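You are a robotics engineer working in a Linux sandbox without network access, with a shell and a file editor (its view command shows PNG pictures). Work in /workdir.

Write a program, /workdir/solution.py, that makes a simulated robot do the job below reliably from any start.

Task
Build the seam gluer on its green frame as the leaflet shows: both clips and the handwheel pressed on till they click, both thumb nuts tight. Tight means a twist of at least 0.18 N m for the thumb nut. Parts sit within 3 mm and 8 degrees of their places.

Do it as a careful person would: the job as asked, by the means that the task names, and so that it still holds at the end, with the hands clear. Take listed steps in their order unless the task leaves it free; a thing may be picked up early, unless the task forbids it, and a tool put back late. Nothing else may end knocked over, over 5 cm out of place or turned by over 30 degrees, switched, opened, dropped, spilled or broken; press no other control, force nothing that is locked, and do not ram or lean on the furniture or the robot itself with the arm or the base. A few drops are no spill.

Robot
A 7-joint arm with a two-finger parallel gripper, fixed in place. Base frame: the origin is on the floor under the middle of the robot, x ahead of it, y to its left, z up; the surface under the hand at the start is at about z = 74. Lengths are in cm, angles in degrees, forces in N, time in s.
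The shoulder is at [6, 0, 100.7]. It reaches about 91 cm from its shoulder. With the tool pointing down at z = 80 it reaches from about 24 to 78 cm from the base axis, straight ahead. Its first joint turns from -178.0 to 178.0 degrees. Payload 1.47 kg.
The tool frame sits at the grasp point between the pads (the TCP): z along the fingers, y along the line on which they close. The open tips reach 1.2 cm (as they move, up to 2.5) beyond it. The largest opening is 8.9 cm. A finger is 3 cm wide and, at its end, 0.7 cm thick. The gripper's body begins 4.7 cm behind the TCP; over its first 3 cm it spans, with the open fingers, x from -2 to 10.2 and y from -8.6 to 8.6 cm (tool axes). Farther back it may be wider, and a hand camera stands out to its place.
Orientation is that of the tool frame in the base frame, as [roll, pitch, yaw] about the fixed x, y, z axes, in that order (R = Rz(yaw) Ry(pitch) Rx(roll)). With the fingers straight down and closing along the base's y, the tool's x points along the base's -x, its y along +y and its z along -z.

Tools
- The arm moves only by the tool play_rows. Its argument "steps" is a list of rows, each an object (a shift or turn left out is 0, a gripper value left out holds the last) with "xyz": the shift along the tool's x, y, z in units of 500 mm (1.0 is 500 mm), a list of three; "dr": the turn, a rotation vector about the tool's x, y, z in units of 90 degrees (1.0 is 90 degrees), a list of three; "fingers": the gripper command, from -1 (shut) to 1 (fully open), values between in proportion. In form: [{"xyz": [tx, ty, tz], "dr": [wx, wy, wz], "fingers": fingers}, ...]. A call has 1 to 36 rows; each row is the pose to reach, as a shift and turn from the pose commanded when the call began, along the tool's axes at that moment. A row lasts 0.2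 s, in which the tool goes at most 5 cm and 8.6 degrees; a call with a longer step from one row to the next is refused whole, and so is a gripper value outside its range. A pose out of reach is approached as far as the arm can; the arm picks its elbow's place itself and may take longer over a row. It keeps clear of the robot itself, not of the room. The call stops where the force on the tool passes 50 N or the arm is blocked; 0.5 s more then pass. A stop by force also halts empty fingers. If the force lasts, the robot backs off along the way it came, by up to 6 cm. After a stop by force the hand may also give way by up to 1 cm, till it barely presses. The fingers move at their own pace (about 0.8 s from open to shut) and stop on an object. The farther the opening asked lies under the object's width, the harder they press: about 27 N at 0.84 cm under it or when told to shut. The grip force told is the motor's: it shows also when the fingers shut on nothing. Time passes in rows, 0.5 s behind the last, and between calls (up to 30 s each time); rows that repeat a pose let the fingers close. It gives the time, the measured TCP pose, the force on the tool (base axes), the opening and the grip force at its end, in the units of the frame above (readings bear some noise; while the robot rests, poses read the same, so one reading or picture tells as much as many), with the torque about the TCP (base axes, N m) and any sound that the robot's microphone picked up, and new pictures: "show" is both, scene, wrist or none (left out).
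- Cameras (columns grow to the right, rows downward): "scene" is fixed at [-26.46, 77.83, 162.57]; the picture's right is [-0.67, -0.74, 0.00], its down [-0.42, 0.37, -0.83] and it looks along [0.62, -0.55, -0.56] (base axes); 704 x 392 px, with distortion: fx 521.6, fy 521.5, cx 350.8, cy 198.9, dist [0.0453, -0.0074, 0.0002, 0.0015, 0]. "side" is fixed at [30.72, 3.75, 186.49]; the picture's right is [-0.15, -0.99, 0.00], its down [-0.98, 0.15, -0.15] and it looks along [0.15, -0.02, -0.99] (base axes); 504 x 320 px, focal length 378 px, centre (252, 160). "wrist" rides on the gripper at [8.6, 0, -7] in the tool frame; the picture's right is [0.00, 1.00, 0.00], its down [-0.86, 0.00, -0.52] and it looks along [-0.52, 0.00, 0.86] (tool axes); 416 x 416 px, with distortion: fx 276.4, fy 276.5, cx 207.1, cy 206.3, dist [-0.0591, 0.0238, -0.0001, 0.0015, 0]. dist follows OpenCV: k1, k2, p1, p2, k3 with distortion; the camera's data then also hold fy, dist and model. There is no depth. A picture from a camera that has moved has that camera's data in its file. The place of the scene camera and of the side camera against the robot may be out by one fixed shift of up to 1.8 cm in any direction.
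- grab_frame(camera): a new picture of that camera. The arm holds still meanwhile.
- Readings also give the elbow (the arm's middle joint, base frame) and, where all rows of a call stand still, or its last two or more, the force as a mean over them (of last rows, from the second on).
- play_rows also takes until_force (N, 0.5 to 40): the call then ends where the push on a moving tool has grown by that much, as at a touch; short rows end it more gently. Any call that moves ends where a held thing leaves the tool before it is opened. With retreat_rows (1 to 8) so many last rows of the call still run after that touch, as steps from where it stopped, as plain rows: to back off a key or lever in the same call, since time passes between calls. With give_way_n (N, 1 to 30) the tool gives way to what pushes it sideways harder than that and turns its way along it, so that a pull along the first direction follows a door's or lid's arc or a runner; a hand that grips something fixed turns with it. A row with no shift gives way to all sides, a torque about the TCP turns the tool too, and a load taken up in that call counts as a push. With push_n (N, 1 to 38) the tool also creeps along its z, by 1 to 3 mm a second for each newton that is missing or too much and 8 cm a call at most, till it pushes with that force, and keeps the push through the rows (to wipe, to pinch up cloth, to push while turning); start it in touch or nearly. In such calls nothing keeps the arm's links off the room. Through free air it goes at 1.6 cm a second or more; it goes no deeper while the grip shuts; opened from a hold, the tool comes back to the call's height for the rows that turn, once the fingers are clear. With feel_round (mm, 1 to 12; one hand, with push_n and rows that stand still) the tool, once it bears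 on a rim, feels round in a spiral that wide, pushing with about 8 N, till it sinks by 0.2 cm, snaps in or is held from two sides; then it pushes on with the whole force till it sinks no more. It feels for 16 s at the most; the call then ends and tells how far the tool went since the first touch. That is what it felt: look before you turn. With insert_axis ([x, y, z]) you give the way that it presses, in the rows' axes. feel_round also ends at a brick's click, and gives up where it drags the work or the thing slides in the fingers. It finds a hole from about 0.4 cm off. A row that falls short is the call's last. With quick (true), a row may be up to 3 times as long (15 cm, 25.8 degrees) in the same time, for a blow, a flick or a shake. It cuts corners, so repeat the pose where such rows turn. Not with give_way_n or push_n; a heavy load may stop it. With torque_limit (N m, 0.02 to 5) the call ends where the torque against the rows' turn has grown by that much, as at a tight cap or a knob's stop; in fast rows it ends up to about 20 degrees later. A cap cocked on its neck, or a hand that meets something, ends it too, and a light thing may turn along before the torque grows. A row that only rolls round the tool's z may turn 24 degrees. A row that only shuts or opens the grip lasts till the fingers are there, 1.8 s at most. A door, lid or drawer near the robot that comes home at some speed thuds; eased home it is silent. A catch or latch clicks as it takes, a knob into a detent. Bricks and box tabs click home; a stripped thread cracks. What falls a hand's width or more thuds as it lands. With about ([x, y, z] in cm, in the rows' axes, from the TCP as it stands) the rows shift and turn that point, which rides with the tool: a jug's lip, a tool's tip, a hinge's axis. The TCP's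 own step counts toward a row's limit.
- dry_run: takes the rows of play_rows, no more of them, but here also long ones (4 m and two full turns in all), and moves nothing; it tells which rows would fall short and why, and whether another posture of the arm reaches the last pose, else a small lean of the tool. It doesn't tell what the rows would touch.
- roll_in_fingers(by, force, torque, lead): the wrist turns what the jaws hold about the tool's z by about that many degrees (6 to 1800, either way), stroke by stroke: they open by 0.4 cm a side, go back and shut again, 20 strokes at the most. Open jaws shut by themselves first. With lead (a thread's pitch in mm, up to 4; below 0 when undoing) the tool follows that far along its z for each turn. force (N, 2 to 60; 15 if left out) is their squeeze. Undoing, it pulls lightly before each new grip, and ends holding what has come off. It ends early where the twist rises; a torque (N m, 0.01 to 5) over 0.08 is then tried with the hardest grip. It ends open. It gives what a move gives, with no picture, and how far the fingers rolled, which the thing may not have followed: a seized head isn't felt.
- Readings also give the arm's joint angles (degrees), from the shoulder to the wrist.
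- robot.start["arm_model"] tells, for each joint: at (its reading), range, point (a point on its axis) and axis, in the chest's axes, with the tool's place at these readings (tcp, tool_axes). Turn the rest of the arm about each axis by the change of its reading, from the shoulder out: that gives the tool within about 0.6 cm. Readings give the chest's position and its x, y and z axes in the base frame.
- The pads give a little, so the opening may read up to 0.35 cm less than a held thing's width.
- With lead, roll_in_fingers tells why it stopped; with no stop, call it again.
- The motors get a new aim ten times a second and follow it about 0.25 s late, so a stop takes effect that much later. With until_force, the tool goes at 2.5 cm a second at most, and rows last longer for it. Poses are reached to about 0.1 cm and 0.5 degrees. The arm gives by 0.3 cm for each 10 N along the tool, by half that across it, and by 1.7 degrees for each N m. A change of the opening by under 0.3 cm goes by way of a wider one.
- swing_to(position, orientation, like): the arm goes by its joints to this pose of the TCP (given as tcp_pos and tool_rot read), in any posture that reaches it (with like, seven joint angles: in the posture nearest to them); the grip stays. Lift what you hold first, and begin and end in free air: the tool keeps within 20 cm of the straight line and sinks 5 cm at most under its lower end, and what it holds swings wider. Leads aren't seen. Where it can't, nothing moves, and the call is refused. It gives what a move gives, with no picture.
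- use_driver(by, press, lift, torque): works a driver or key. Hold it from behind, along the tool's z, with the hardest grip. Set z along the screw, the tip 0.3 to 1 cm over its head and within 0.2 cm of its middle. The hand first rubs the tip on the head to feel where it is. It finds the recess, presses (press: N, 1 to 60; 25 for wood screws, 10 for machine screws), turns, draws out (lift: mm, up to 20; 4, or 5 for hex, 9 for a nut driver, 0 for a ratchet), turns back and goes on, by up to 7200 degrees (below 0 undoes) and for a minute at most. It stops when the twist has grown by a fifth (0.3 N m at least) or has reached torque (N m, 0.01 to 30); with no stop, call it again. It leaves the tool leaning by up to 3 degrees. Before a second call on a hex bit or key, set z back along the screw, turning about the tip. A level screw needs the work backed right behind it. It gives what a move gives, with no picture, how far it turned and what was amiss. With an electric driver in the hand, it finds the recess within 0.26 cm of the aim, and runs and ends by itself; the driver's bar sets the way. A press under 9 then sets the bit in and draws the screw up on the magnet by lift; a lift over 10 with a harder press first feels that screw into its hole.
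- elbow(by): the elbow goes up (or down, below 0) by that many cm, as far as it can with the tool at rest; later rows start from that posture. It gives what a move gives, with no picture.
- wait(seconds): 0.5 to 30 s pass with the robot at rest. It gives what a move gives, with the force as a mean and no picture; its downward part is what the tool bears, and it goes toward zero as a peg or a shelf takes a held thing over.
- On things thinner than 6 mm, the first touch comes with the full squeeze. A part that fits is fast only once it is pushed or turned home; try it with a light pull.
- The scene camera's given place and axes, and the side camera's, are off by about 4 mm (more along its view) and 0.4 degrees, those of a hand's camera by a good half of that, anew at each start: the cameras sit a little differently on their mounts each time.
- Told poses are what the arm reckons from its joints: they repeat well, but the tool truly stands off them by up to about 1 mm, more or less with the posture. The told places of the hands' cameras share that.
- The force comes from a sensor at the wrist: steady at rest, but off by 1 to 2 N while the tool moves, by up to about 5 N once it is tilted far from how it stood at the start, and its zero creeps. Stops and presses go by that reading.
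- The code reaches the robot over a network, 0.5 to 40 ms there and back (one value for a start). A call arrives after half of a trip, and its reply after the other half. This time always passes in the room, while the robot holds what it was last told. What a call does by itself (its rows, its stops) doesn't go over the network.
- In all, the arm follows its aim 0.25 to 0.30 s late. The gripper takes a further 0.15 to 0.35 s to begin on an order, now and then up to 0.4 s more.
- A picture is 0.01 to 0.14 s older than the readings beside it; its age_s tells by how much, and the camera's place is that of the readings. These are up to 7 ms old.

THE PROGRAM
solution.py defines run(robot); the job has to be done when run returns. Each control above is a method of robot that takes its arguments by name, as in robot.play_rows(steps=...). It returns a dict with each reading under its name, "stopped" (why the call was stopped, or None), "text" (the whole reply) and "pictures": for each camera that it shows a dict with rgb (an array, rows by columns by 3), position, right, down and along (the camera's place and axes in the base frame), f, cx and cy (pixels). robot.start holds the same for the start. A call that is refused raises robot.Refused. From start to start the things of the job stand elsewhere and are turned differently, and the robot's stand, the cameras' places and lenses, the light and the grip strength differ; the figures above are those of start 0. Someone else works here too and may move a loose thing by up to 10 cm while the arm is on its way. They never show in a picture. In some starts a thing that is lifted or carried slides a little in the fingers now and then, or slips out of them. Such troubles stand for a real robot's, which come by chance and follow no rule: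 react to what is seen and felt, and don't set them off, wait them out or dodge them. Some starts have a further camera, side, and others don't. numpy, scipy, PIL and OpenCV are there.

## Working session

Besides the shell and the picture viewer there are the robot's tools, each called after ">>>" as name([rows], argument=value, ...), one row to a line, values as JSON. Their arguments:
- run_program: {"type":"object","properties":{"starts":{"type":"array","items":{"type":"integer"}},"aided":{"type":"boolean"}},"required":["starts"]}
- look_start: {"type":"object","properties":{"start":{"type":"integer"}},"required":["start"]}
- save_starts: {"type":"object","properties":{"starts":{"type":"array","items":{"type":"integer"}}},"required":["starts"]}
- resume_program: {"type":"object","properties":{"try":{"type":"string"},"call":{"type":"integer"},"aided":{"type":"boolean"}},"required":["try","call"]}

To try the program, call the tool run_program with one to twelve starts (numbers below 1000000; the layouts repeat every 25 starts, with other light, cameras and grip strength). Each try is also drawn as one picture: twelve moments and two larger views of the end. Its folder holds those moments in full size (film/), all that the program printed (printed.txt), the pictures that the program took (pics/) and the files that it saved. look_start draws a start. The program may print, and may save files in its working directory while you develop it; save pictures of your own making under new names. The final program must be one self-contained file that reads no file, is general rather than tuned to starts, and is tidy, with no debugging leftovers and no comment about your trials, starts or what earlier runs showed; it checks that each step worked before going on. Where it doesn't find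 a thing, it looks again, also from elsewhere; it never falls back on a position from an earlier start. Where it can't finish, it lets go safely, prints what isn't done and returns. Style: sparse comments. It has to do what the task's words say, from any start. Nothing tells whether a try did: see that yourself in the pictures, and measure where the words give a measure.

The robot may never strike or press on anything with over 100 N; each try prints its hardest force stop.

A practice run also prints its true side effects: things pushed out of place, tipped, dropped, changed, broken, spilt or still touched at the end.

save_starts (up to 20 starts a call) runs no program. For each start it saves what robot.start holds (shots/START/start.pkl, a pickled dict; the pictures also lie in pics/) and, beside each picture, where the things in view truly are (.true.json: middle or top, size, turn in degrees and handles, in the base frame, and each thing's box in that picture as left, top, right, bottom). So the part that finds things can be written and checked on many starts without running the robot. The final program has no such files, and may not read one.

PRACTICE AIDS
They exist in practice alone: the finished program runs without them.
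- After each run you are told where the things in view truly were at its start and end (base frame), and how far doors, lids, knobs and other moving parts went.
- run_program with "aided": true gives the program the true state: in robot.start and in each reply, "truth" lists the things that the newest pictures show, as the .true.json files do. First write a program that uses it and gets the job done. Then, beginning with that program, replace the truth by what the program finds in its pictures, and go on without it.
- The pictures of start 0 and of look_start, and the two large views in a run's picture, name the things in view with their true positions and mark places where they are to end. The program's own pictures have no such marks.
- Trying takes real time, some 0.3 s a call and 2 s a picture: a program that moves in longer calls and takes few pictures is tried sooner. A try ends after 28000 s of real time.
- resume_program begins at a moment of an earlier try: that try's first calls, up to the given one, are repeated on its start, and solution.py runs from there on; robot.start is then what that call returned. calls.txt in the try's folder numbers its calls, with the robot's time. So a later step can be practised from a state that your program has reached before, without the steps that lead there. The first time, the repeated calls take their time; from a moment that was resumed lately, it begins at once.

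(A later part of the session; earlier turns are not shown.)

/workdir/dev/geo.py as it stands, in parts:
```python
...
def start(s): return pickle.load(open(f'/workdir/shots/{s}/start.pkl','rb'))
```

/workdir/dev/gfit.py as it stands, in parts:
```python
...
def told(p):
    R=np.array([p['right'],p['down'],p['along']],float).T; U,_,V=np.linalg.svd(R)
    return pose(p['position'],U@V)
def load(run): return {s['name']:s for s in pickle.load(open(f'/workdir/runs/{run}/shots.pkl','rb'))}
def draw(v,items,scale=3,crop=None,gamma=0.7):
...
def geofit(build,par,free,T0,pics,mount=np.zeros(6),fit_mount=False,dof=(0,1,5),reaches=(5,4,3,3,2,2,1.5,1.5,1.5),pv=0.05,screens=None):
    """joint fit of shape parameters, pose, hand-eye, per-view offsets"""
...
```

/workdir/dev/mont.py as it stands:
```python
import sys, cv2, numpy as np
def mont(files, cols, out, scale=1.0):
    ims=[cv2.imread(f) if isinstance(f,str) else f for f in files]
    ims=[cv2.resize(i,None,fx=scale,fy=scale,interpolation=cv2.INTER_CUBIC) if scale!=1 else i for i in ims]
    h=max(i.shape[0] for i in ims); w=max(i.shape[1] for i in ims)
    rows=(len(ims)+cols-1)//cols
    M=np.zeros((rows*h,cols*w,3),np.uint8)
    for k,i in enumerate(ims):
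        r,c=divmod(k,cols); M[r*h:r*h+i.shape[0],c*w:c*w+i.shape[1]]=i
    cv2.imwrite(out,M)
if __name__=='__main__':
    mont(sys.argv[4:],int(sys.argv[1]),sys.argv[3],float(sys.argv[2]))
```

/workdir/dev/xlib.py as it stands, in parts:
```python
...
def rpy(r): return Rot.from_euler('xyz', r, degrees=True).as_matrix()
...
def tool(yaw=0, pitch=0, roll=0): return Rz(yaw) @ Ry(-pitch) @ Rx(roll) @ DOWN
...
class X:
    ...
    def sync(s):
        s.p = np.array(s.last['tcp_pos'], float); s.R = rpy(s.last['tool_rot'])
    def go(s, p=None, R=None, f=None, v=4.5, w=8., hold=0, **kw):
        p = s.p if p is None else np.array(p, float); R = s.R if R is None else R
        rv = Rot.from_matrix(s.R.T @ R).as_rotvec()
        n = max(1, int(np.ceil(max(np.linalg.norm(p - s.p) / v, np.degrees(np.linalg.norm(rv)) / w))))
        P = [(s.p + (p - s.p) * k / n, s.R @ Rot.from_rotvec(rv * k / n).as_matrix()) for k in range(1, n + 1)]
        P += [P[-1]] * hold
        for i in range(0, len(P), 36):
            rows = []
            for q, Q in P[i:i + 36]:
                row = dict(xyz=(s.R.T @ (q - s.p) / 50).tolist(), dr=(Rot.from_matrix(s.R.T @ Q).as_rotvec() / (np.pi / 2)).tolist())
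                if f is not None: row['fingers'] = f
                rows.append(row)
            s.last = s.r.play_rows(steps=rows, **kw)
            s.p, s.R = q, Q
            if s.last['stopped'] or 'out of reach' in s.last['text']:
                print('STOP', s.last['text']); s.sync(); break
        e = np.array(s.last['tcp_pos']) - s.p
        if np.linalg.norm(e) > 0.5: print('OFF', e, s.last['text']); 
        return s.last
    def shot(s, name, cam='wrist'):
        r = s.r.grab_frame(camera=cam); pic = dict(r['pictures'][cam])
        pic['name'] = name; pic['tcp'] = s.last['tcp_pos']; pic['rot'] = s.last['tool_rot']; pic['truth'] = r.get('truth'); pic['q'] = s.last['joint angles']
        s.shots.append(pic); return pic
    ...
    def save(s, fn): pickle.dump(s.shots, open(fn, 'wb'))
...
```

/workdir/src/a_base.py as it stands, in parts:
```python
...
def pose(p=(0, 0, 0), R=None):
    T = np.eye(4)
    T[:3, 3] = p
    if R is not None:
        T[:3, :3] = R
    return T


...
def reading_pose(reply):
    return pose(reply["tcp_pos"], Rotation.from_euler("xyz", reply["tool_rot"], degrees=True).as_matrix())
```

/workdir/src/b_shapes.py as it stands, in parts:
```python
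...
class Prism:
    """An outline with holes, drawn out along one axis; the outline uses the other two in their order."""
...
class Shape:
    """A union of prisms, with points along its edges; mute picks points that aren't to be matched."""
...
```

View /workdir/out/m.png

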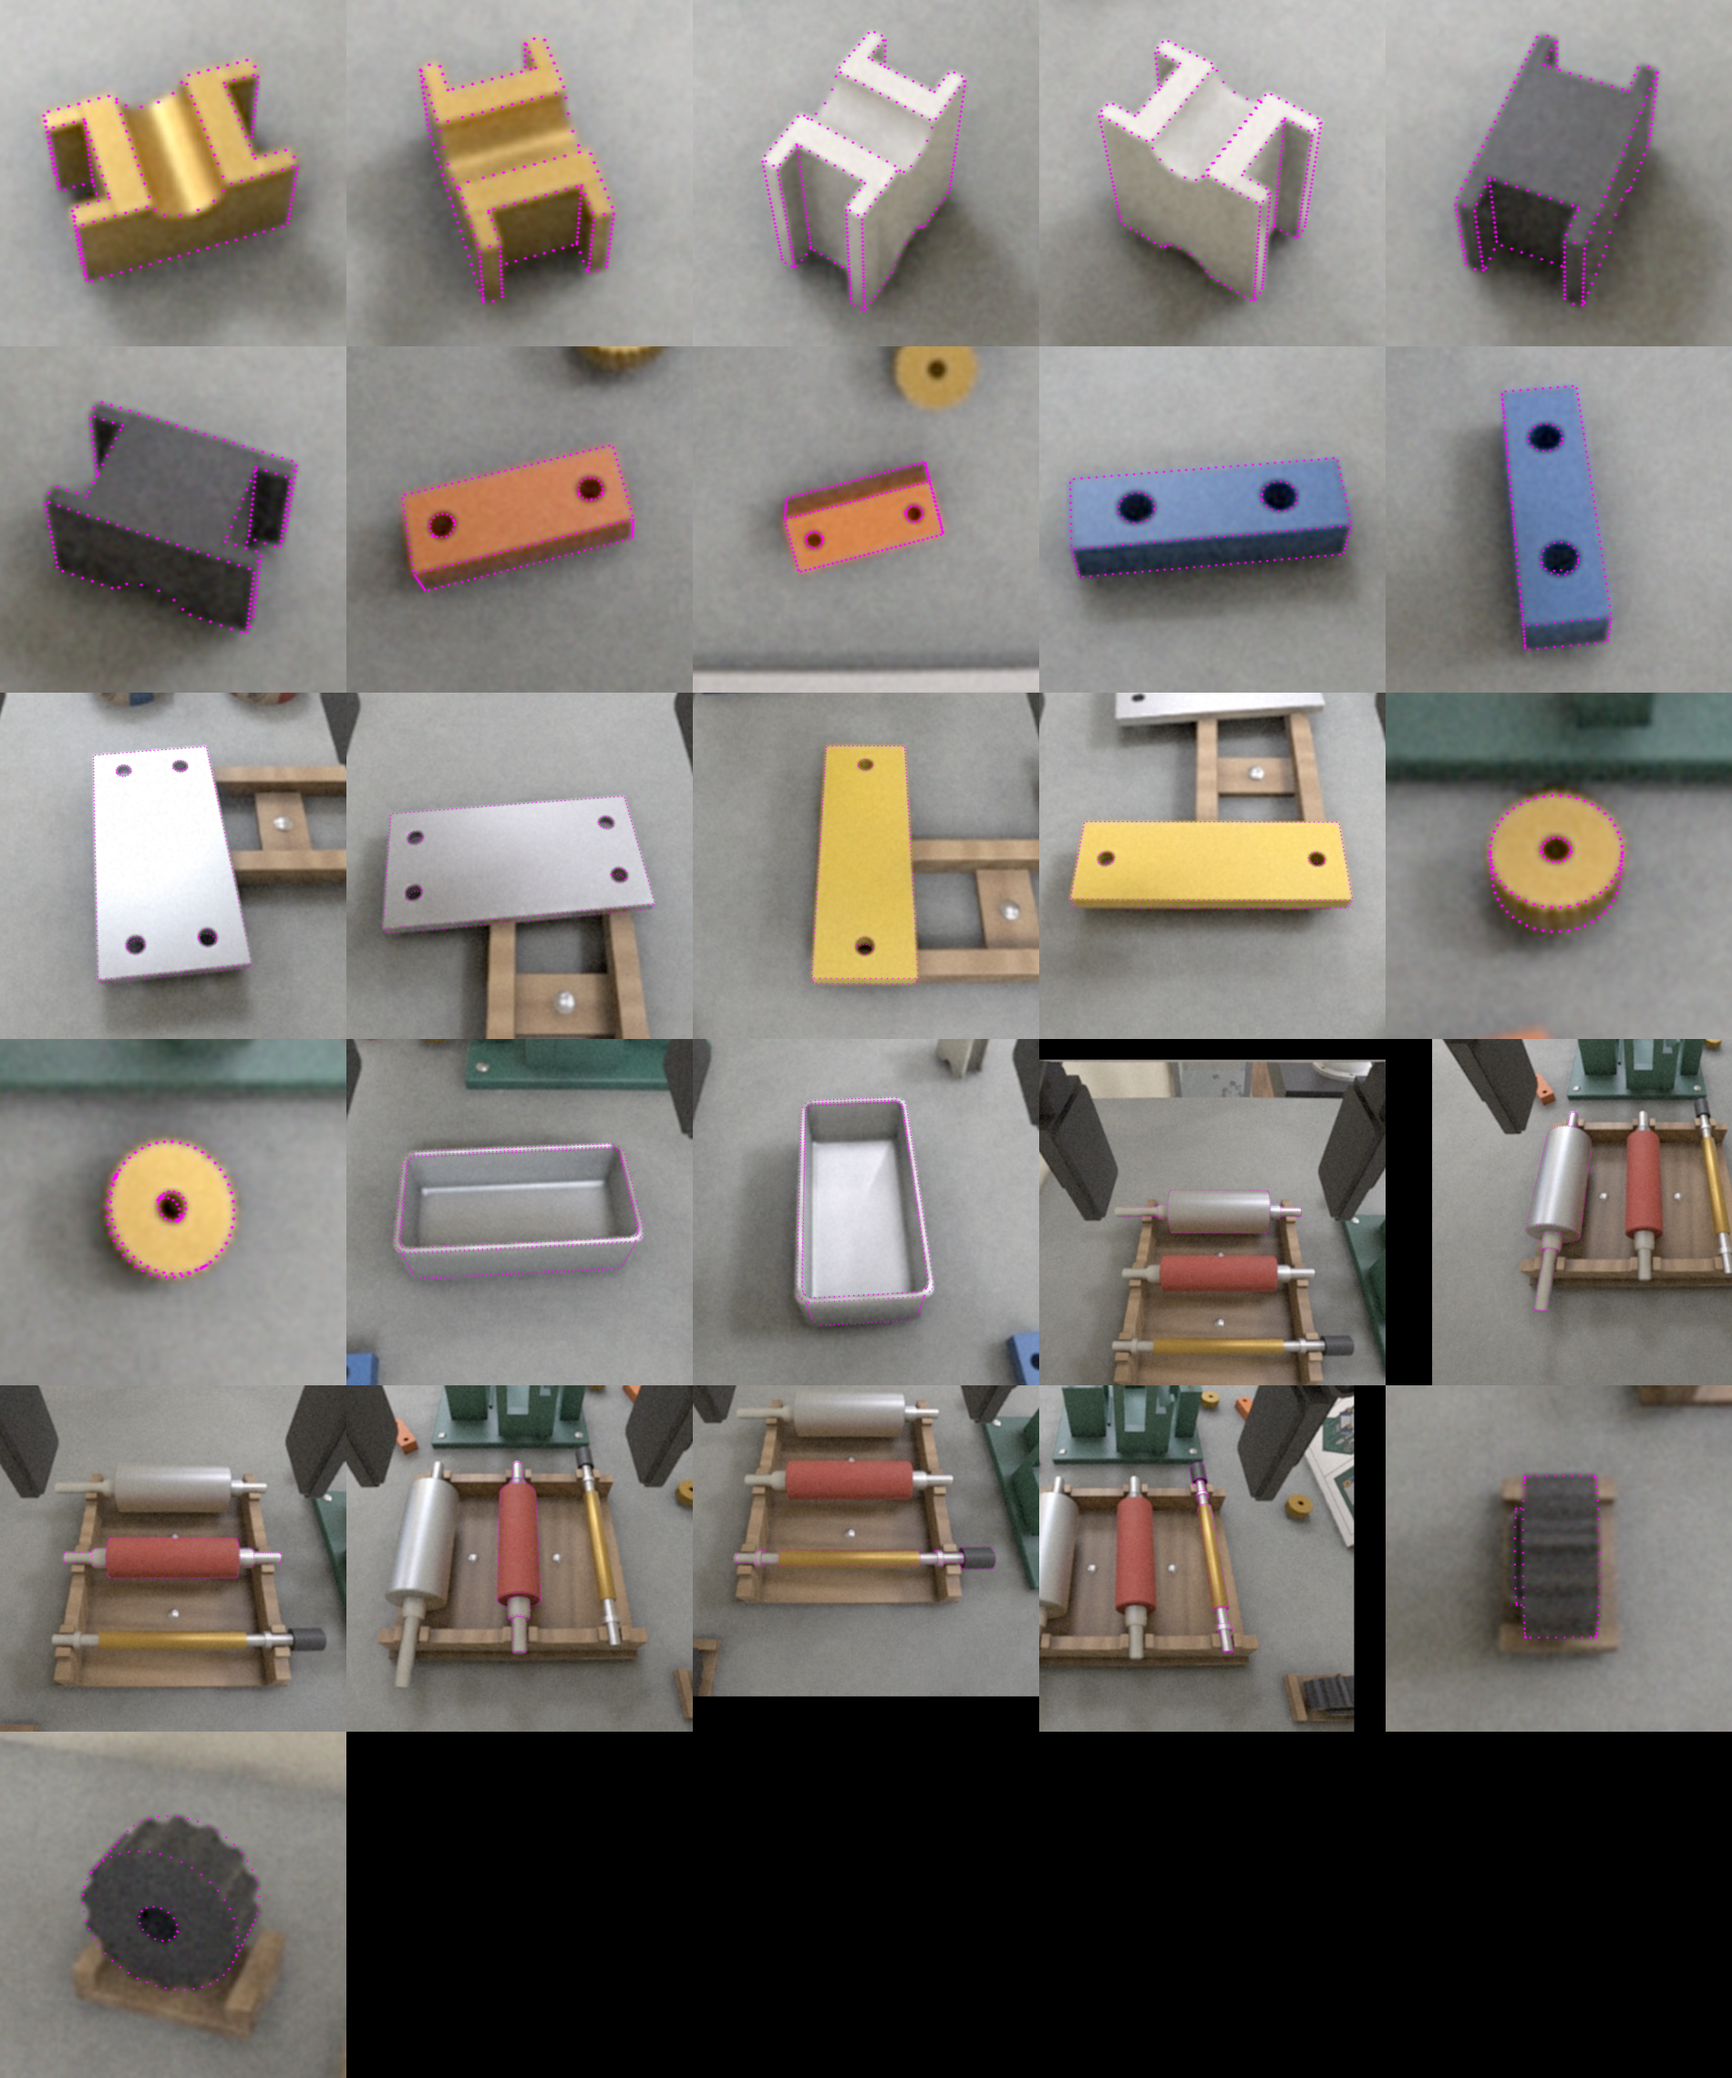

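```bash
cd /workdir/dev; cat > g_fing.py <<'E'
from gfit import *
_,_,mount=pickle.load(open('frame.pkl','rb'))
S=load('005_start2')
G=lambda p:type('P',(),p)
def tip(w): return np.sqrt(5.5**2-(w/2-.9)**2)-2.99
L=[]
for name in ('finger_1','finger_0.3','finger_-0.3'):
    pic=S[name]; w=pic['w']
    def b(p):
        g=G(p); z=tip(w); P=[]
        for s in (1,-1):
            y=w/2+g.dy
            P+=[box(-g.xp,g.xp,s*y,s*(y+g.tp),z-3.85,z-g.zp),Prism(0,-g.x,g.x,[(s*(y+a),z+c) for a,c in ((g.tp,g.z),(g.t,g.z),(g.t,-g.s),(g.t2,-g.s),(g.t2,-4.2),(g.tp,-4.2))])]
        return Shape(P,.15,lambda Q:Q[:,2]<z-3.5)
    T=pose(pic['tcp'],Rotation.from_euler('xyz',pic['rot'],degrees=True).as_matrix())
    print(inv(T)@told(pic))
    par=dict(dy=0,xp=1.5,tp=.15,zp=.1,x=1.6,t=.6,z=0,s=2.0,t2=1.2)
    m=np.r_[mount[:2],-0.1,mount[3:]]
    par,T2,_,V,sh=geofit(b,par,['dy','xp','zp','x','t','s','t2'],T,[pic],m,dof=(0,1,2),pv=1e-5,reaches=(3,2,2,1.5,1.5))
    print(inv(T)@T2[:,3])
    L.append(draw(V[0],[(sh,T2)],4,None,0.45)[200:800])
mont(L,1,'../out/m.png')
E
python3 g_fing.py
```

```text
[[ 0.002 -0.856 -0.517  8.548]
 [ 1.     0.002 -0.     0.03 ]
 [ 0.002 -0.517  0.856 -7.065]
 [ 0.     0.     0.     1.   ]]
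rms 0.3105545109676492 w 0.5149419256490054
{'dy': -0.605, 'xp': 1.26, 'tp': 0.15, 'zp': 0.276, 'x': 1.4, 't': 0.559, 'z': 0.0, 's': 1.901, 't2': 0.966}
T [ 39.953 -26.185  87.049] [-127.007  127.451    0.111] mount [-0.07  -0.021 -0.1  ] [-0.182  0.021  0.081] dv [0. 0. 0. 0. 0. 0.]
[ 1.224  0.013 -1.082  1.   ]
[[ 0.002 -0.856 -0.517  8.548]
 [ 1.     0.002 -0.     0.03 ]
 [ 0.002 -0.517  0.856 -7.065]
 [ 0.     0.     0.     1.   ]]
rms 0.2595171082056104 w 0.4852337600171429
{'dy': -0.242, 'xp': 1.339, 'tp': 0.15, 'zp': 0.174, 'x': 1.533, 't': 0.582, 'z': 0.0, 's': 1.965, 't2': 1.083}
T [ 39.954 -25.705  86.771] [-127.007  127.451    0.111] mount [-0.07  -0.021 -0.1  ] [-0.182  0.021  0.081] dv [0. 0. 0. 0. 0. 0.]
[ 0.744  0.014 -0.802  1.   ]
[[ 0.002 -0.856 -0.517  8.548]
 [ 1.     0.002 -0.     0.03 ]
 [ 0.002 -0.517  0.856 -7.065]
 [ 0.     0.     0.     1.   ]]
rms 0.28581615880784744 w 0.5771382792716492
{'dy': -0.245, 'xp': 1.204, 'tp': 0.15, 'zp': 0.097, 'x': 1.297, 't': 0.574, 'z': 0.0, 's': 1.631, 't2': 0.904}
T [ 39.96  -26.45   87.707] [-127.007  127.451    0.111] mount [-0.07  -0.021 -0.1  ] [-0.182  0.021  0.081] dv [0. 0. 0. 0. 0. 0.]
[ 1.487  0.005 -1.74   1.   ]
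```

View /workdir/out/m.png

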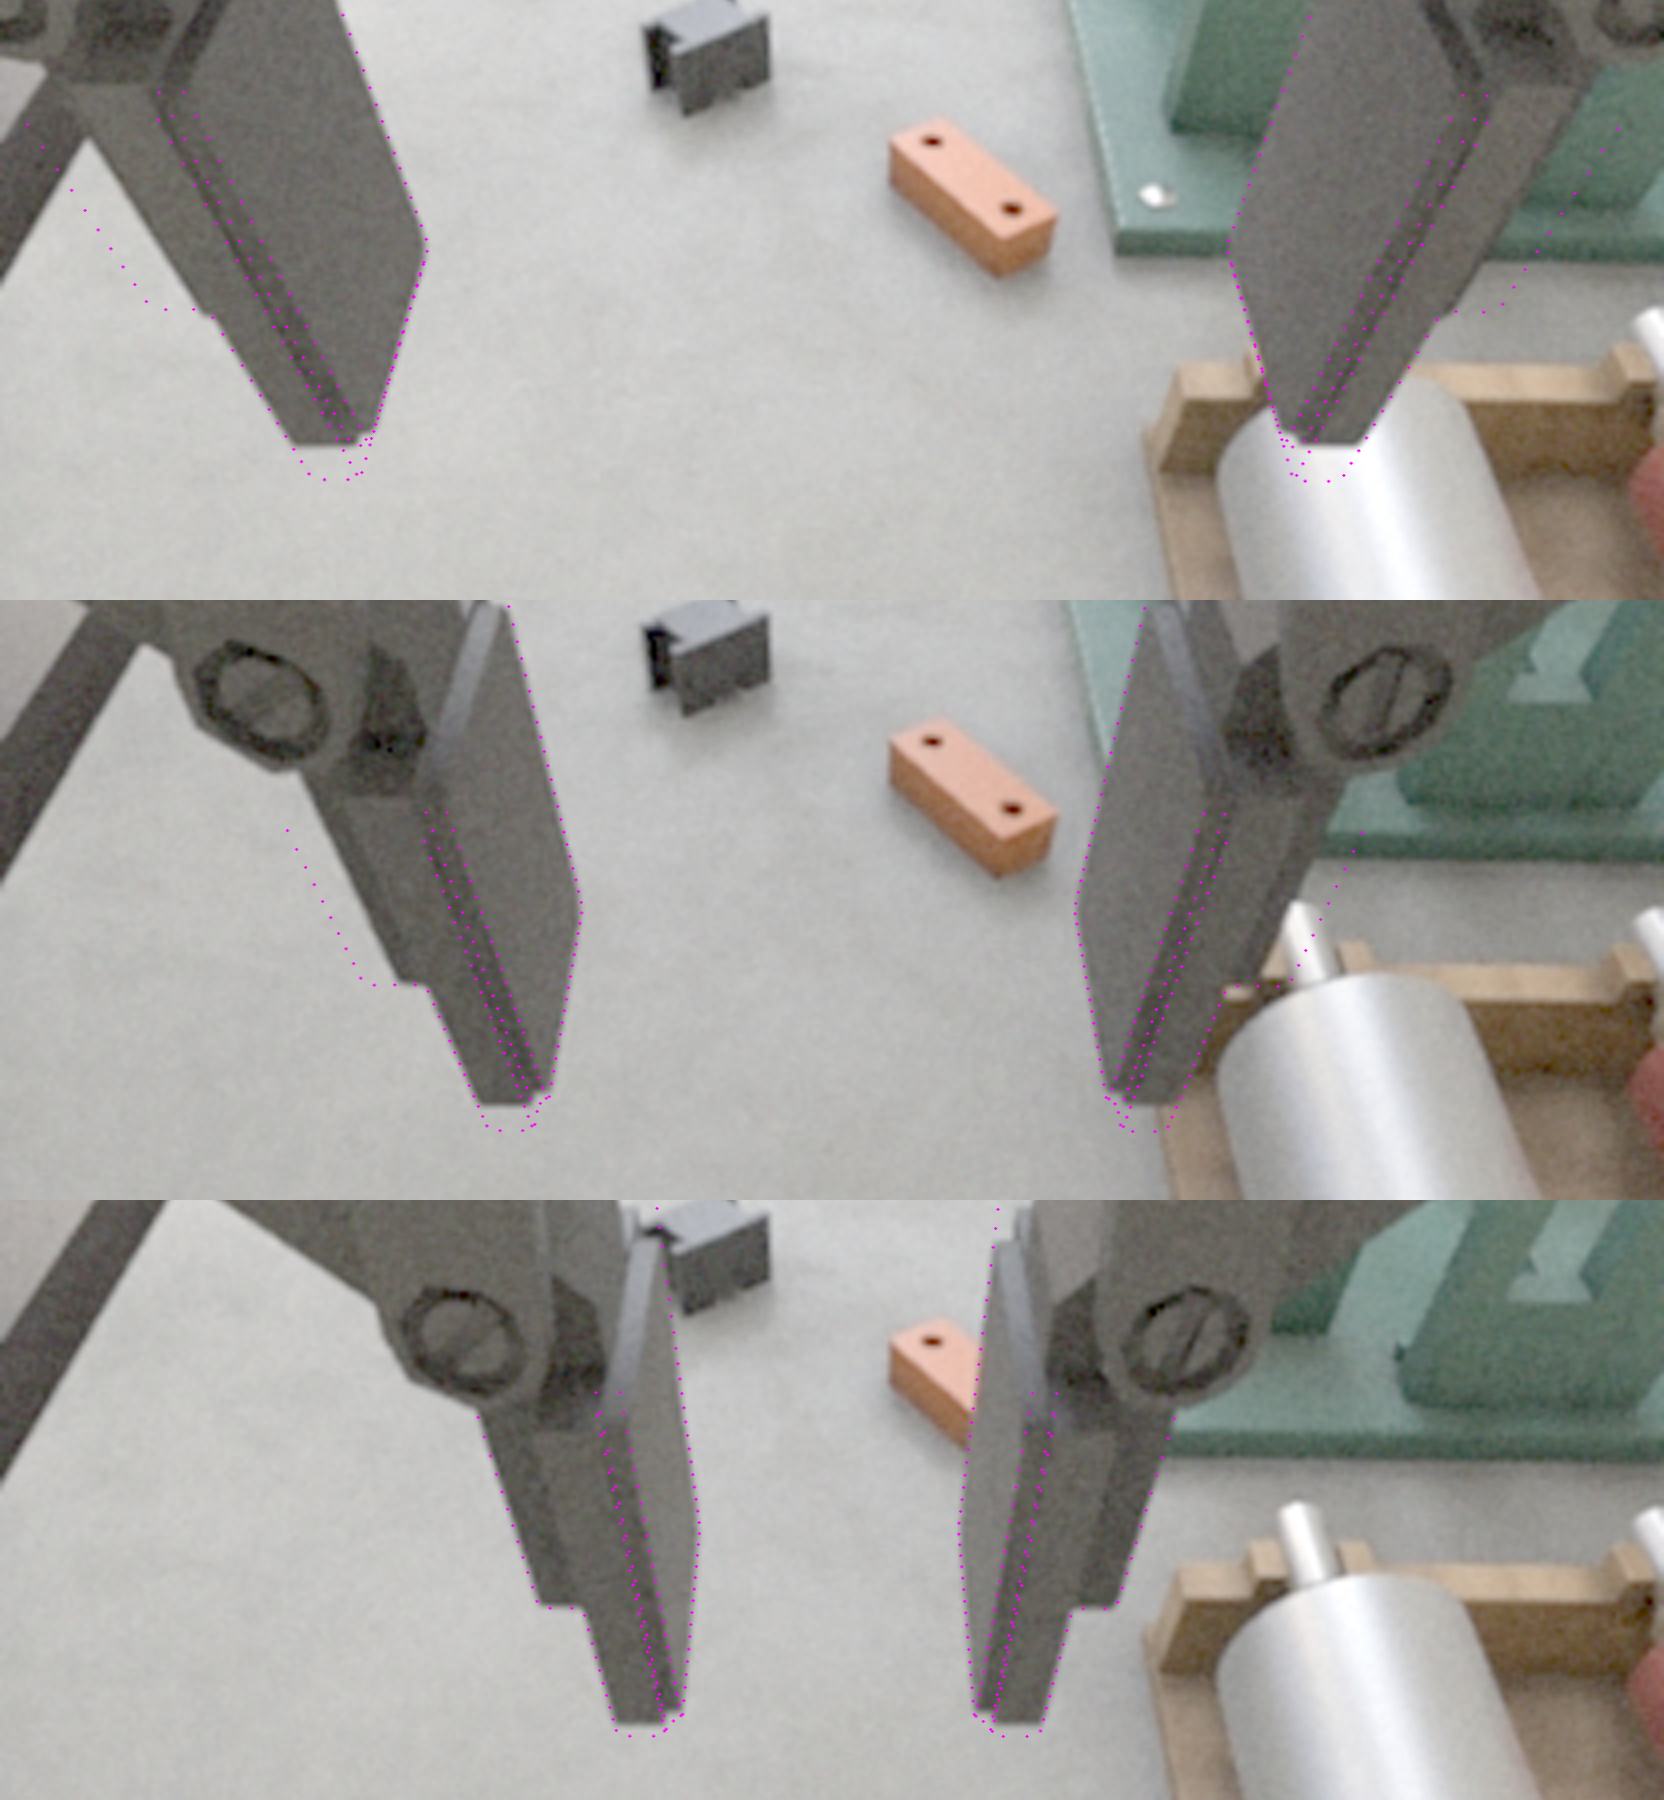

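```bash
cd /workdir/dev; cat > t2.py <<'E'
from gfit import *
S={**load('004_start2'),**load('005_start2')}
M=[inv(pose(p['tcp'],Rotation.from_euler('xyz',p['rot'],degrees=True).as_matrix()))@told(p) for p in S.values() if p['f']<300]
M=np.array(M); print(M.mean(0)); print(M.std(0))
for s in range(12):
    d=pickle.load(open(f'../shots/{s}/start.pkl','rb')); m=inv(reading_pose(d))@told(d['pictures']['wrist']); a=d['arm_model']
    print(s,m[:3,3],m[:3,2],d['pictures']['wrist']['dist'],d['pictures']['wrist']['cx'],d['pictures']['wrist']['f'],np.array(a['tcp'])+d['chest position']-d['tcp_pos'])
E
python3 t2.py; cat > g_fing.py <<'E'
from gfit import *
_,_,mount=pickle.load(open('frame.pkl','rb'))
S=load('005_start2')
G=lambda p:type('P',(),p)
def tip(w): return np.sqrt(5.5**2-(w/2-.9)**2)-2.99
L=[]
for name in ('finger_1','finger_0.6','finger_0.3','finger_0','finger_-0.3','finger_-0.6'):
    pic=S[name]; w=pic['w']
    def b(p):
        g=G(p); z=tip(w); P=[]
        for s in (1,-1):
            y=w/2+g.dy
            P+=[box(-g.xp,g.xp,s*y,s*(y+g.tp),z-3.85,z-g.zp),box(-g.x,g.x,s*(y+g.tp),s*(y+g.t),z-4.2,z+g.z),box(-g.x2,g.x2,s*(y+g.t),s*(y+g.t2),z-4.2,z-g.s)]
        return Shape(P,.15,lambda Q:Q[:,2]<z-3.5)
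    T=pose(pic['tcp'],Rotation.from_euler('xyz',pic['rot'],degrees=True).as_matrix())
    par=dict(dy=0,xp=1.5,tp=.15,zp=.2,x=1.6,t=.6,z=-.1,s=2.5,t2=1.3,x2=.9)
    m=np.r_[mount[:2],-0.1,mount[3:]]
    par,T2,_,V,sh=geofit(b,par,['dy','z','xp','zp','t','s','t2'],T,[pic],m,dof=(1,),pv=1e-5,reaches=(5,3,2,2,1.5,1.5))
    L.append(draw(V[0],[(sh,T2)],3,None,0.45)[150:600])
mont(L[::2],1,'../out/m.png')
E
python3 g_fing.py | grep -v ^T
```

```text
[[ 0.001 -0.856 -0.517  8.563]
 [ 1.     0.001  0.001 -0.001]
 [ 0.    -0.517  0.856 -7.068]
 [ 0.     0.     0.     1.   ]]
[[0.001 0.    0.001 0.02 ]
 [0.    0.001 0.001 0.019]
 [0.001 0.001 0.    0.017]
 [0.    0.    0.    0.   ]]
0 [ 8.62  0.03 -7.07] [-0.518 -0.001  0.855] [-0.059  0.024 -0.     0.002  0.   ] 207.1 276.4 [-0.02  0.02  0.02]
1 [ 8.54 -0.01 -7.06] [-0.517 -0.     0.856] [-0.059  0.024 -0.     0.002  0.   ] 207.1 276.4 [-0.01  0.01 -0.01]
2 [ 8.56  0.   -7.07] [-0.518  0.001  0.856] [-0.059  0.024 -0.     0.002  0.   ] 207.1 276.4 [ 0.01 -0.04 -0.03]
3 [ 8.54  -0.005 -7.08 ] [-0.516  0.001  0.857] [-0.059  0.024 -0.     0.002  0.   ] 207.1 276.4 [0.   0.04 0.01]
4 [ 8.598 -0.007 -7.065] [-0.518 -0.002  0.855] [-0.059  0.024 -0.     0.002  0.   ] 207.1 276.4 [-0.03  0.02 -0.01]
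5 [ 8.57  -0.018 -7.1  ] [-0.517  0.001  0.856] [-0.059  0.024 -0.     0.002  0.   ] 207.1 276.4 [0.   0.   0.03]
6 [ 8.58  -0.003 -7.08 ] [-0.518 -0.001  0.856] [-0.059  0.024 -0.     0.002  0.   ] 207.1 276.4 [ 0.02  0.03 -0.01]
7 [ 8.568  0.002 -7.045] [-0.517  0.001  0.856] [-0.059  0.024 -0.     0.002  0.   ] 207.1 276.4 [0.01 0.03 0.02]
8 [ 8.55  -0.015 -7.09 ] [-0.516 -0.001  0.857] [-0.059  0.024 -0.     0.002  0.   ] 207.1 276.4 [0.01 0.01 0.03]
9 [ 8.54   0.025 -7.08 ] [-0.517 -0.     0.856] [-0.059  0.024 -0.     0.002  0.   ] 207.1 276.4 [0.   0.05 0.  ]
10 [ 8.55   0.005 -7.05 ] [-0.517 -0.     0.856] [-0.059  0.024 -0.     0.002  0.   ] 207.1 276.4 [-0.    0.01 -0.01]
11 [ 8.55  -0.017 -7.06 ] [-0.517  0.     0.856] [-0.059  0.024 -0.     0.002  0.   ] 207.1 276.4 [-0.01  0.03  0.  ]
rms 0.4565037075925799 w 0.4537757071485227
{'dy': -0.095, 'xp': 1.412, 'tp': 0.15, 'zp': 0.429, 'x': 1.6, 't': 0.605, 'z': -0.645, 's': 2.698, 't2': 1.241, 'x2': 0.9}
rms 0.45404760610436673 w 0.49196772843034065
{'dy': -0.143, 'xp': 1.388, 'tp': 0.15, 'zp': 0.582, 'x': 1.6, 't': 0.603, 'z': -0.812, 's': 2.674, 't2': 1.231, 'x2': 0.9}
rms 0.4453251917791636 w 0.4936011229625699
{'dy': -0.081, 'xp': 1.418, 'tp': 0.15, 'zp': 0.476, 'x': 1.6, 't': 0.641, 'z': -0.661, 's': 2.649, 't2': 1.272, 'x2': 0.9}
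rms 0.44843304479309826 w 0.5165686977446214
{'dy': 0.039, 'xp': 1.472, 'tp': 0.15, 'zp': 0.116, 'x': 1.6, 't': 0.695, 'z': -0.233, 's': 2.443, 't2': 1.355, 'x2': 0.9}
rms 0.437734265691608 w 0.5310711146177896
{'dy': 0.034, 'xp': 1.449, 'tp': 0.15, 'zp': 0.197, 'x': 1.6, 't': 0.694, 'z': -0.256, 's': 2.499, 't2': 1.36, 'x2': 0.9}
rms 0.41925257487111856 w 0.5677016891448085
{'dy': -0.042, 'xp': 1.355, 'tp': 0.15, 'zp': 0.685, 'x': 1.6, 't': 0.643, 'z': -0.816, 's': 2.762, 't2': 1.287, 'x2': 0.9}
```

View /workdir/out/m.png

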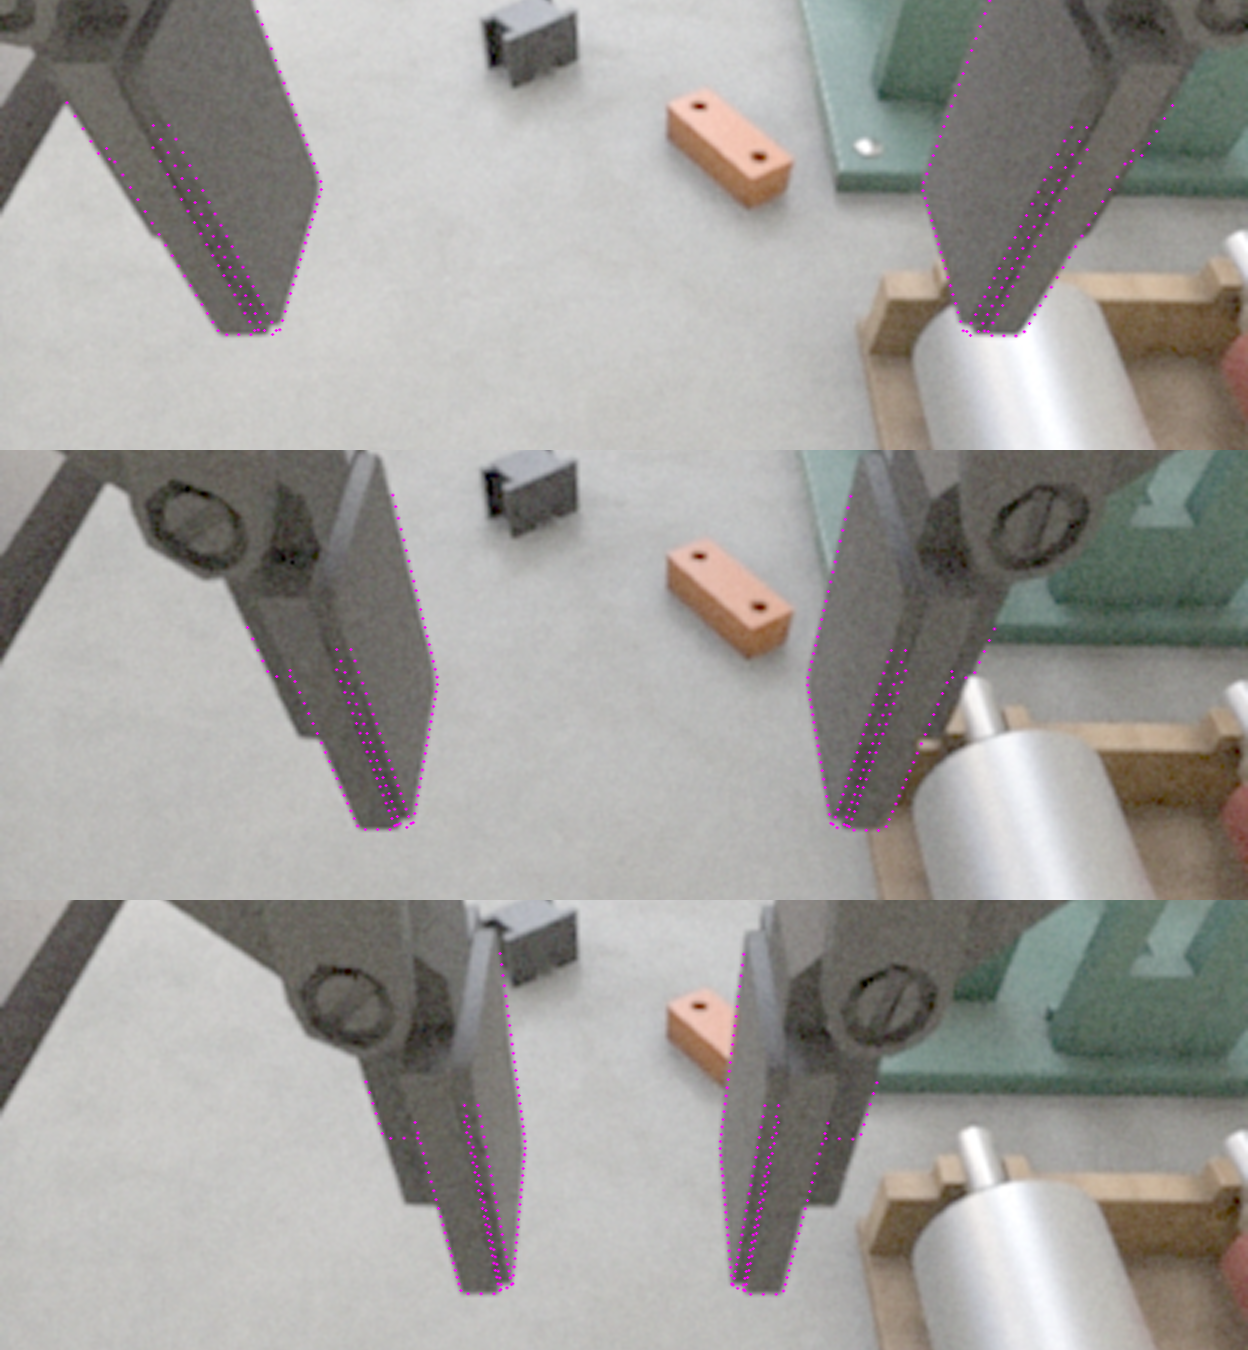

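```bash
cd /workdir/dev; sed -i 's/dof=(1,)/dof=(0,)/; s/s=2.5,t2=1.3/s=1.7,t2=1.3/' g_fing.py; python3 g_fing.py | grep -v ^T;  sed -i 's/mount\[:2\],-0.1/mount[:2],-0.267/' g_fing.py; python3 g_fing.py | grep -v ^T
```

```text
rms 0.4126364237632871 w 0.4953263607909367
{'dy': 0.046, 'xp': 1.479, 'tp': 0.15, 'zp': 0.171, 'x': 1.6, 't': 0.661, 'z': -0.342, 's': 1.613, 't2': 1.284, 'x2': 0.9}
rms 0.31459474809410937 w 0.5194278099671917
{'dy': 0.02, 'xp': 1.465, 'tp': 0.15, 'zp': 0.175, 'x': 1.6, 't': 0.677, 'z': -0.332, 's': 1.544, 't2': 1.307, 'x2': 0.9}
rms 0.2741705525180219 w 0.5459124308940041
{'dy': 0.011, 'xp': 1.468, 'tp': 0.15, 'zp': 0.189, 'x': 1.6, 't': 0.682, 'z': -0.319, 's': 1.612, 't2': 1.321, 'x2': 0.9}
rms 0.25709251729817023 w 0.5832233970286607
{'dy': 0.018, 'xp': 1.466, 'tp': 0.15, 'zp': 0.203, 'x': 1.6, 't': 0.683, 'z': -0.338, 's': 1.54, 't2': 1.331, 'x2': 0.9}
rms 0.266578729731483 w 0.5977207971567181
{'dy': 0.025, 'xp': 1.453, 'tp': 0.15, 'zp': 0.238, 'x': 1.6, 't': 0.686, 'z': -0.334, 's': 1.704, 't2': 1.343, 'x2': 0.9}
rms 0.2645312631542833 w 0.6086816548001741
{'dy': -0.003, 'xp': 1.425, 'tp': 0.15, 'zp': 0.299, 'x': 1.6, 't': 0.687, 'z': -0.343, 's': 1.655, 't2': 1.352, 'x2': 0.9}
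rms 0.3622151751101545 w 0.49042462897310907
{'dy': 0.081, 'xp': 1.482, 'tp': 0.15, 'zp': 0.248, 'x': 1.6, 't': 0.688, 'z': 0.028, 's': 1.681, 't2': 1.313, 'x2': 0.9}
rms 0.28128372870588564 w 0.5139368356506797
{'dy': 0.053, 'xp': 1.479, 'tp': 0.15, 'zp': 0.238, 'x': 1.6, 't': 0.697, 'z': -0.367, 's': 1.608, 't2': 1.33, 'x2': 0.9}
rms 0.266295393473259 w 0.5430242119900502
{'dy': 0.039, 'xp': 1.483, 'tp': 0.15, 'zp': 0.244, 'x': 1.6, 't': 0.699, 'z': -0.353, 's': 1.663, 't2': 1.34, 'x2': 0.9}
rms 0.250129732538554 w 0.595492198180622
{'dy': 0.04, 'xp': 1.479, 'tp': 0.15, 'zp': 0.257, 'x': 1.6, 't': 0.697, 'z': -0.37, 's': 1.417, 't2': 1.349, 'x2': 0.9}
rms 0.27361114969694206 w 0.5965666754111236
{'dy': 0.04, 'xp': 1.462, 'tp': 0.15, 'zp': 0.296, 'x': 1.6, 't': 0.697, 'z': -0.363, 's': 1.718, 't2': 1.359, 'x2': 0.9}
rms 0.26102044631908133 w 0.6278047549534598
{'dy': 0.006, 'xp': 1.438, 'tp': 0.15, 'zp': 0.345, 'x': 1.6, 't': 0.697, 'z': -0.37, 's': 1.408, 't2': 1.367, 'x2': 0.9}
```

```bash
cd /workdir; cat > dev/e4.py <<'E'
def run(robot):
    x = X(robot)
    x.go([50, 0, 112], tool())
    r = robot.swing_to(position=[50, 0, 112], orientation=[180, 0, 0], like=[0, 0, 0, 97, 0, 88, 0])
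    x.last = r; x.sync()
    O = np.array([56.97, -1.645, 74])
    def settle(p, R, f=None):
        for k in range(3):
            r = x.go(p, R, f=f, hold=2 if k == 0 else 1); e = np.array(r['tcp_pos']) - p
            print('  err', np.round(e, 2), np.round(np.degrees(Rot.from_matrix(rpy(r['tool_rot']) @ R.T).as_rotvec()), 2), r['time_s'])
            x.sync()
    def touch(p, uf=3, v=0.12):
        r = x.go(p, v=v, until_force=uf); x.sync()
        return np.round(np.array(r['tcp_pos']) - O, 2), r['contact_force'], r['gripper_width'], (r['stopped'] or '')[:40]
    for w in (1.9, 2.6):
        x.go(O + [0, 7.4, 17], tool(180), f=w / 4.44 - 1, hold=4)
        settle(O + [0, 7.4, 11], tool(180))
        print('body', w, touch(O + [0, 7.4, 7.0], v=.15))
        x.shot(f'body{w}')
        x.go(O + [0, 7.4, 17])
    x.go(O + [10.6, -4.4, 17], tool(90), f=2 / 4.44 - 1)
    for d in (0.4, 1.2, 1.7, 2.2, 2.8, 3.4, 4.0):
        p = O + [11.2, -4.4, 6.9 - d + 2.5]
        x.go(p); x.sync()
        print('side', d, touch(p - [3, 0, 0]))
        x.go(p)
    x.go(O + [11.2, -4.4, 17])
    x.save('shots.pkl')
E
cat dev/xlib.py dev/e4.py | sed "s/print('STOP', s.last\['text'\]); //" > solution.py
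```

```text
(no output)
```

>>> run_program(starts=[2], aided=true)

```text
start 2: the program ran to its end; ended at 69 s after 39 calls; force stops 0; side effects: none; picture: runs/006_start2/film.png
truly, at the start (base frame, cm): low bronze bearing middle [43.1, 17.3, 74.9], turned -103.0 degrees; low bronze bearing middle [34.8, 21.0, 74.9], turned 139.0 degrees; tall white bearing middle [48.7, 25.2, 75.9], turned -63.0 degrees; tall white bearing middle [70.9, 49.3, 75.9], turned 91.0 degrees; black pressure block middle [36.5, -3.0, 75.0], turned -51.0 degrees; black pressure block middle [39.8, 27.4, 75.0], turned -131.0 degrees; steel paste roller middle [49.4, -26.3, 77.5], turned 0.0 degrees; red rubber roller middle [56.9, -25.2, 77.5], turned 0.0 degrees; brass metering rod middle [63.4, -24.1, 77.4], turned 0.0 degrees; paste pan middle [61.7, 18.1, 75.8], turned -177.0 degrees; feed table middle [51.5, 39.3, 75.7], turned -84.0 degrees; yellow delivery plate middle [63.7, 39.0, 75.8], turned -90.0 degrees; blue side guide middle [75.3, 35.8, 74.6], turned 148.0 degrees; blue side guide middle [70.8, 26.1, 74.6], turned 96.0 degrees; orange clip middle [72.8, -0.8, 74.7], turned 15.0 degrees; thumb nut middle [67.7, 1.5, 74.7], turned 85.0 degrees
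truly, at the end (base frame, cm): low bronze bearing middle [43.1, 17.3, 74.9], turned -103.0 degrees; low bronze bearing middle [34.8, 21.0, 74.9], turned 139.0 degrees; tall white bearing middle [48.7, 25.2, 75.9], turned -63.0 degrees; tall white bearing middle [70.9, 49.3, 75.9], turned 91.0 degrees; black pressure block middle [36.5, -3.0, 75.0], turned -51.0 degrees; black pressure block middle [39.8, 27.4, 75.0], turned -131.0 degrees; steel paste roller middle [49.4, -26.3, 77.5], turned 0.0 degrees; red rubber roller middle [56.9, -25.2, 77.5], turned 0.0 degrees; brass metering rod middle [63.4, -24.1, 77.4], turned 0.0 degrees; paste pan middle [61.7, 18.1, 75.8], turned -177.0 degrees; feed table middle [51.5, 39.3, 75.7], turned -84.0 degrees; yellow delivery plate middle [63.7, 39.0, 75.8], turned -90.0 degrees; blue side guide middle [75.3, 35.8, 74.6], turned 148.0 degrees; blue side guide middle [70.8, 26.1, 74.6], turned 96.0 degrees; orange clip middle [72.8, -0.8, 74.7], turned 15.0 degrees; thumb nut middle [67.7, 1.5, 74.7], turned 85.0 degrees
  err [-0.01  0.05  0.07] [-0.  -0.1 -0.1] 10.3
  err [ 0.01  0.06 -0.05] [-0.  -0.1 -0.1] 11.2
  err [ 0.05 -0.1  -0.01] [ 0.2  0.4 -0.1] 12.1
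body 1.9 (array([0.  , 7.4 , 7.94]), [-1.2, 0.1, 1.0], 1.85, 'stopped in row 24: the force on the tool')
  err [-0.06  0.06 -0.03] [ 0.  -0.1  0. ] 21.4
  err [ 0.03  0.01 -0.03] [-0.  -0.1 -0.1] 22.3
  err [ 0.01 -0.07  0.07] [ 0.  -0.1  0.5] 23.2
body 2.6 (array([-0.03,  7.38,  7.92]), [-0.5, -0.1, 0.6], 2.57, 'stopped in row 24: the force on the tool')
side 0.4 (array([ 9.09, -4.38,  8.96]), [1.7, 0.3, -0.3], 1.91, 'stopped in row 21: the force on the tool')
side 1.2 (array([ 9.8 , -4.46,  8.22]), [1.6, -0.1, -0.5], 1.91, 'stopped in row 14: the force on the tool')
side 1.7 (array([ 9.79, -4.4 ,  7.73]), [1.4, 0.0, 0.0], 1.95, 'stopped in row 14: the force on the tool')
side 2.2 (array([ 9.77, -4.38,  7.11]), [1.3, -0.1, -0.2], 1.91, 'stopped in row 14: the force on the tool')
side 2.8 (array([ 9.78, -4.44,  6.59]), [1.4, 0.1, -0.1], 1.91, 'stopped in row 15: the force on the tool')
side 3.4 (array([ 9.78, -4.38,  6.05]), [1.0, 0.3, -0.4], 1.91, 'stopped in row 14: the force on the tool')
side 4.0 (array([ 9.92, -4.41,  5.41]), [1.0, 0.2, 0.7], 1.95, 'stopped in row 14: the force on the tool')
```

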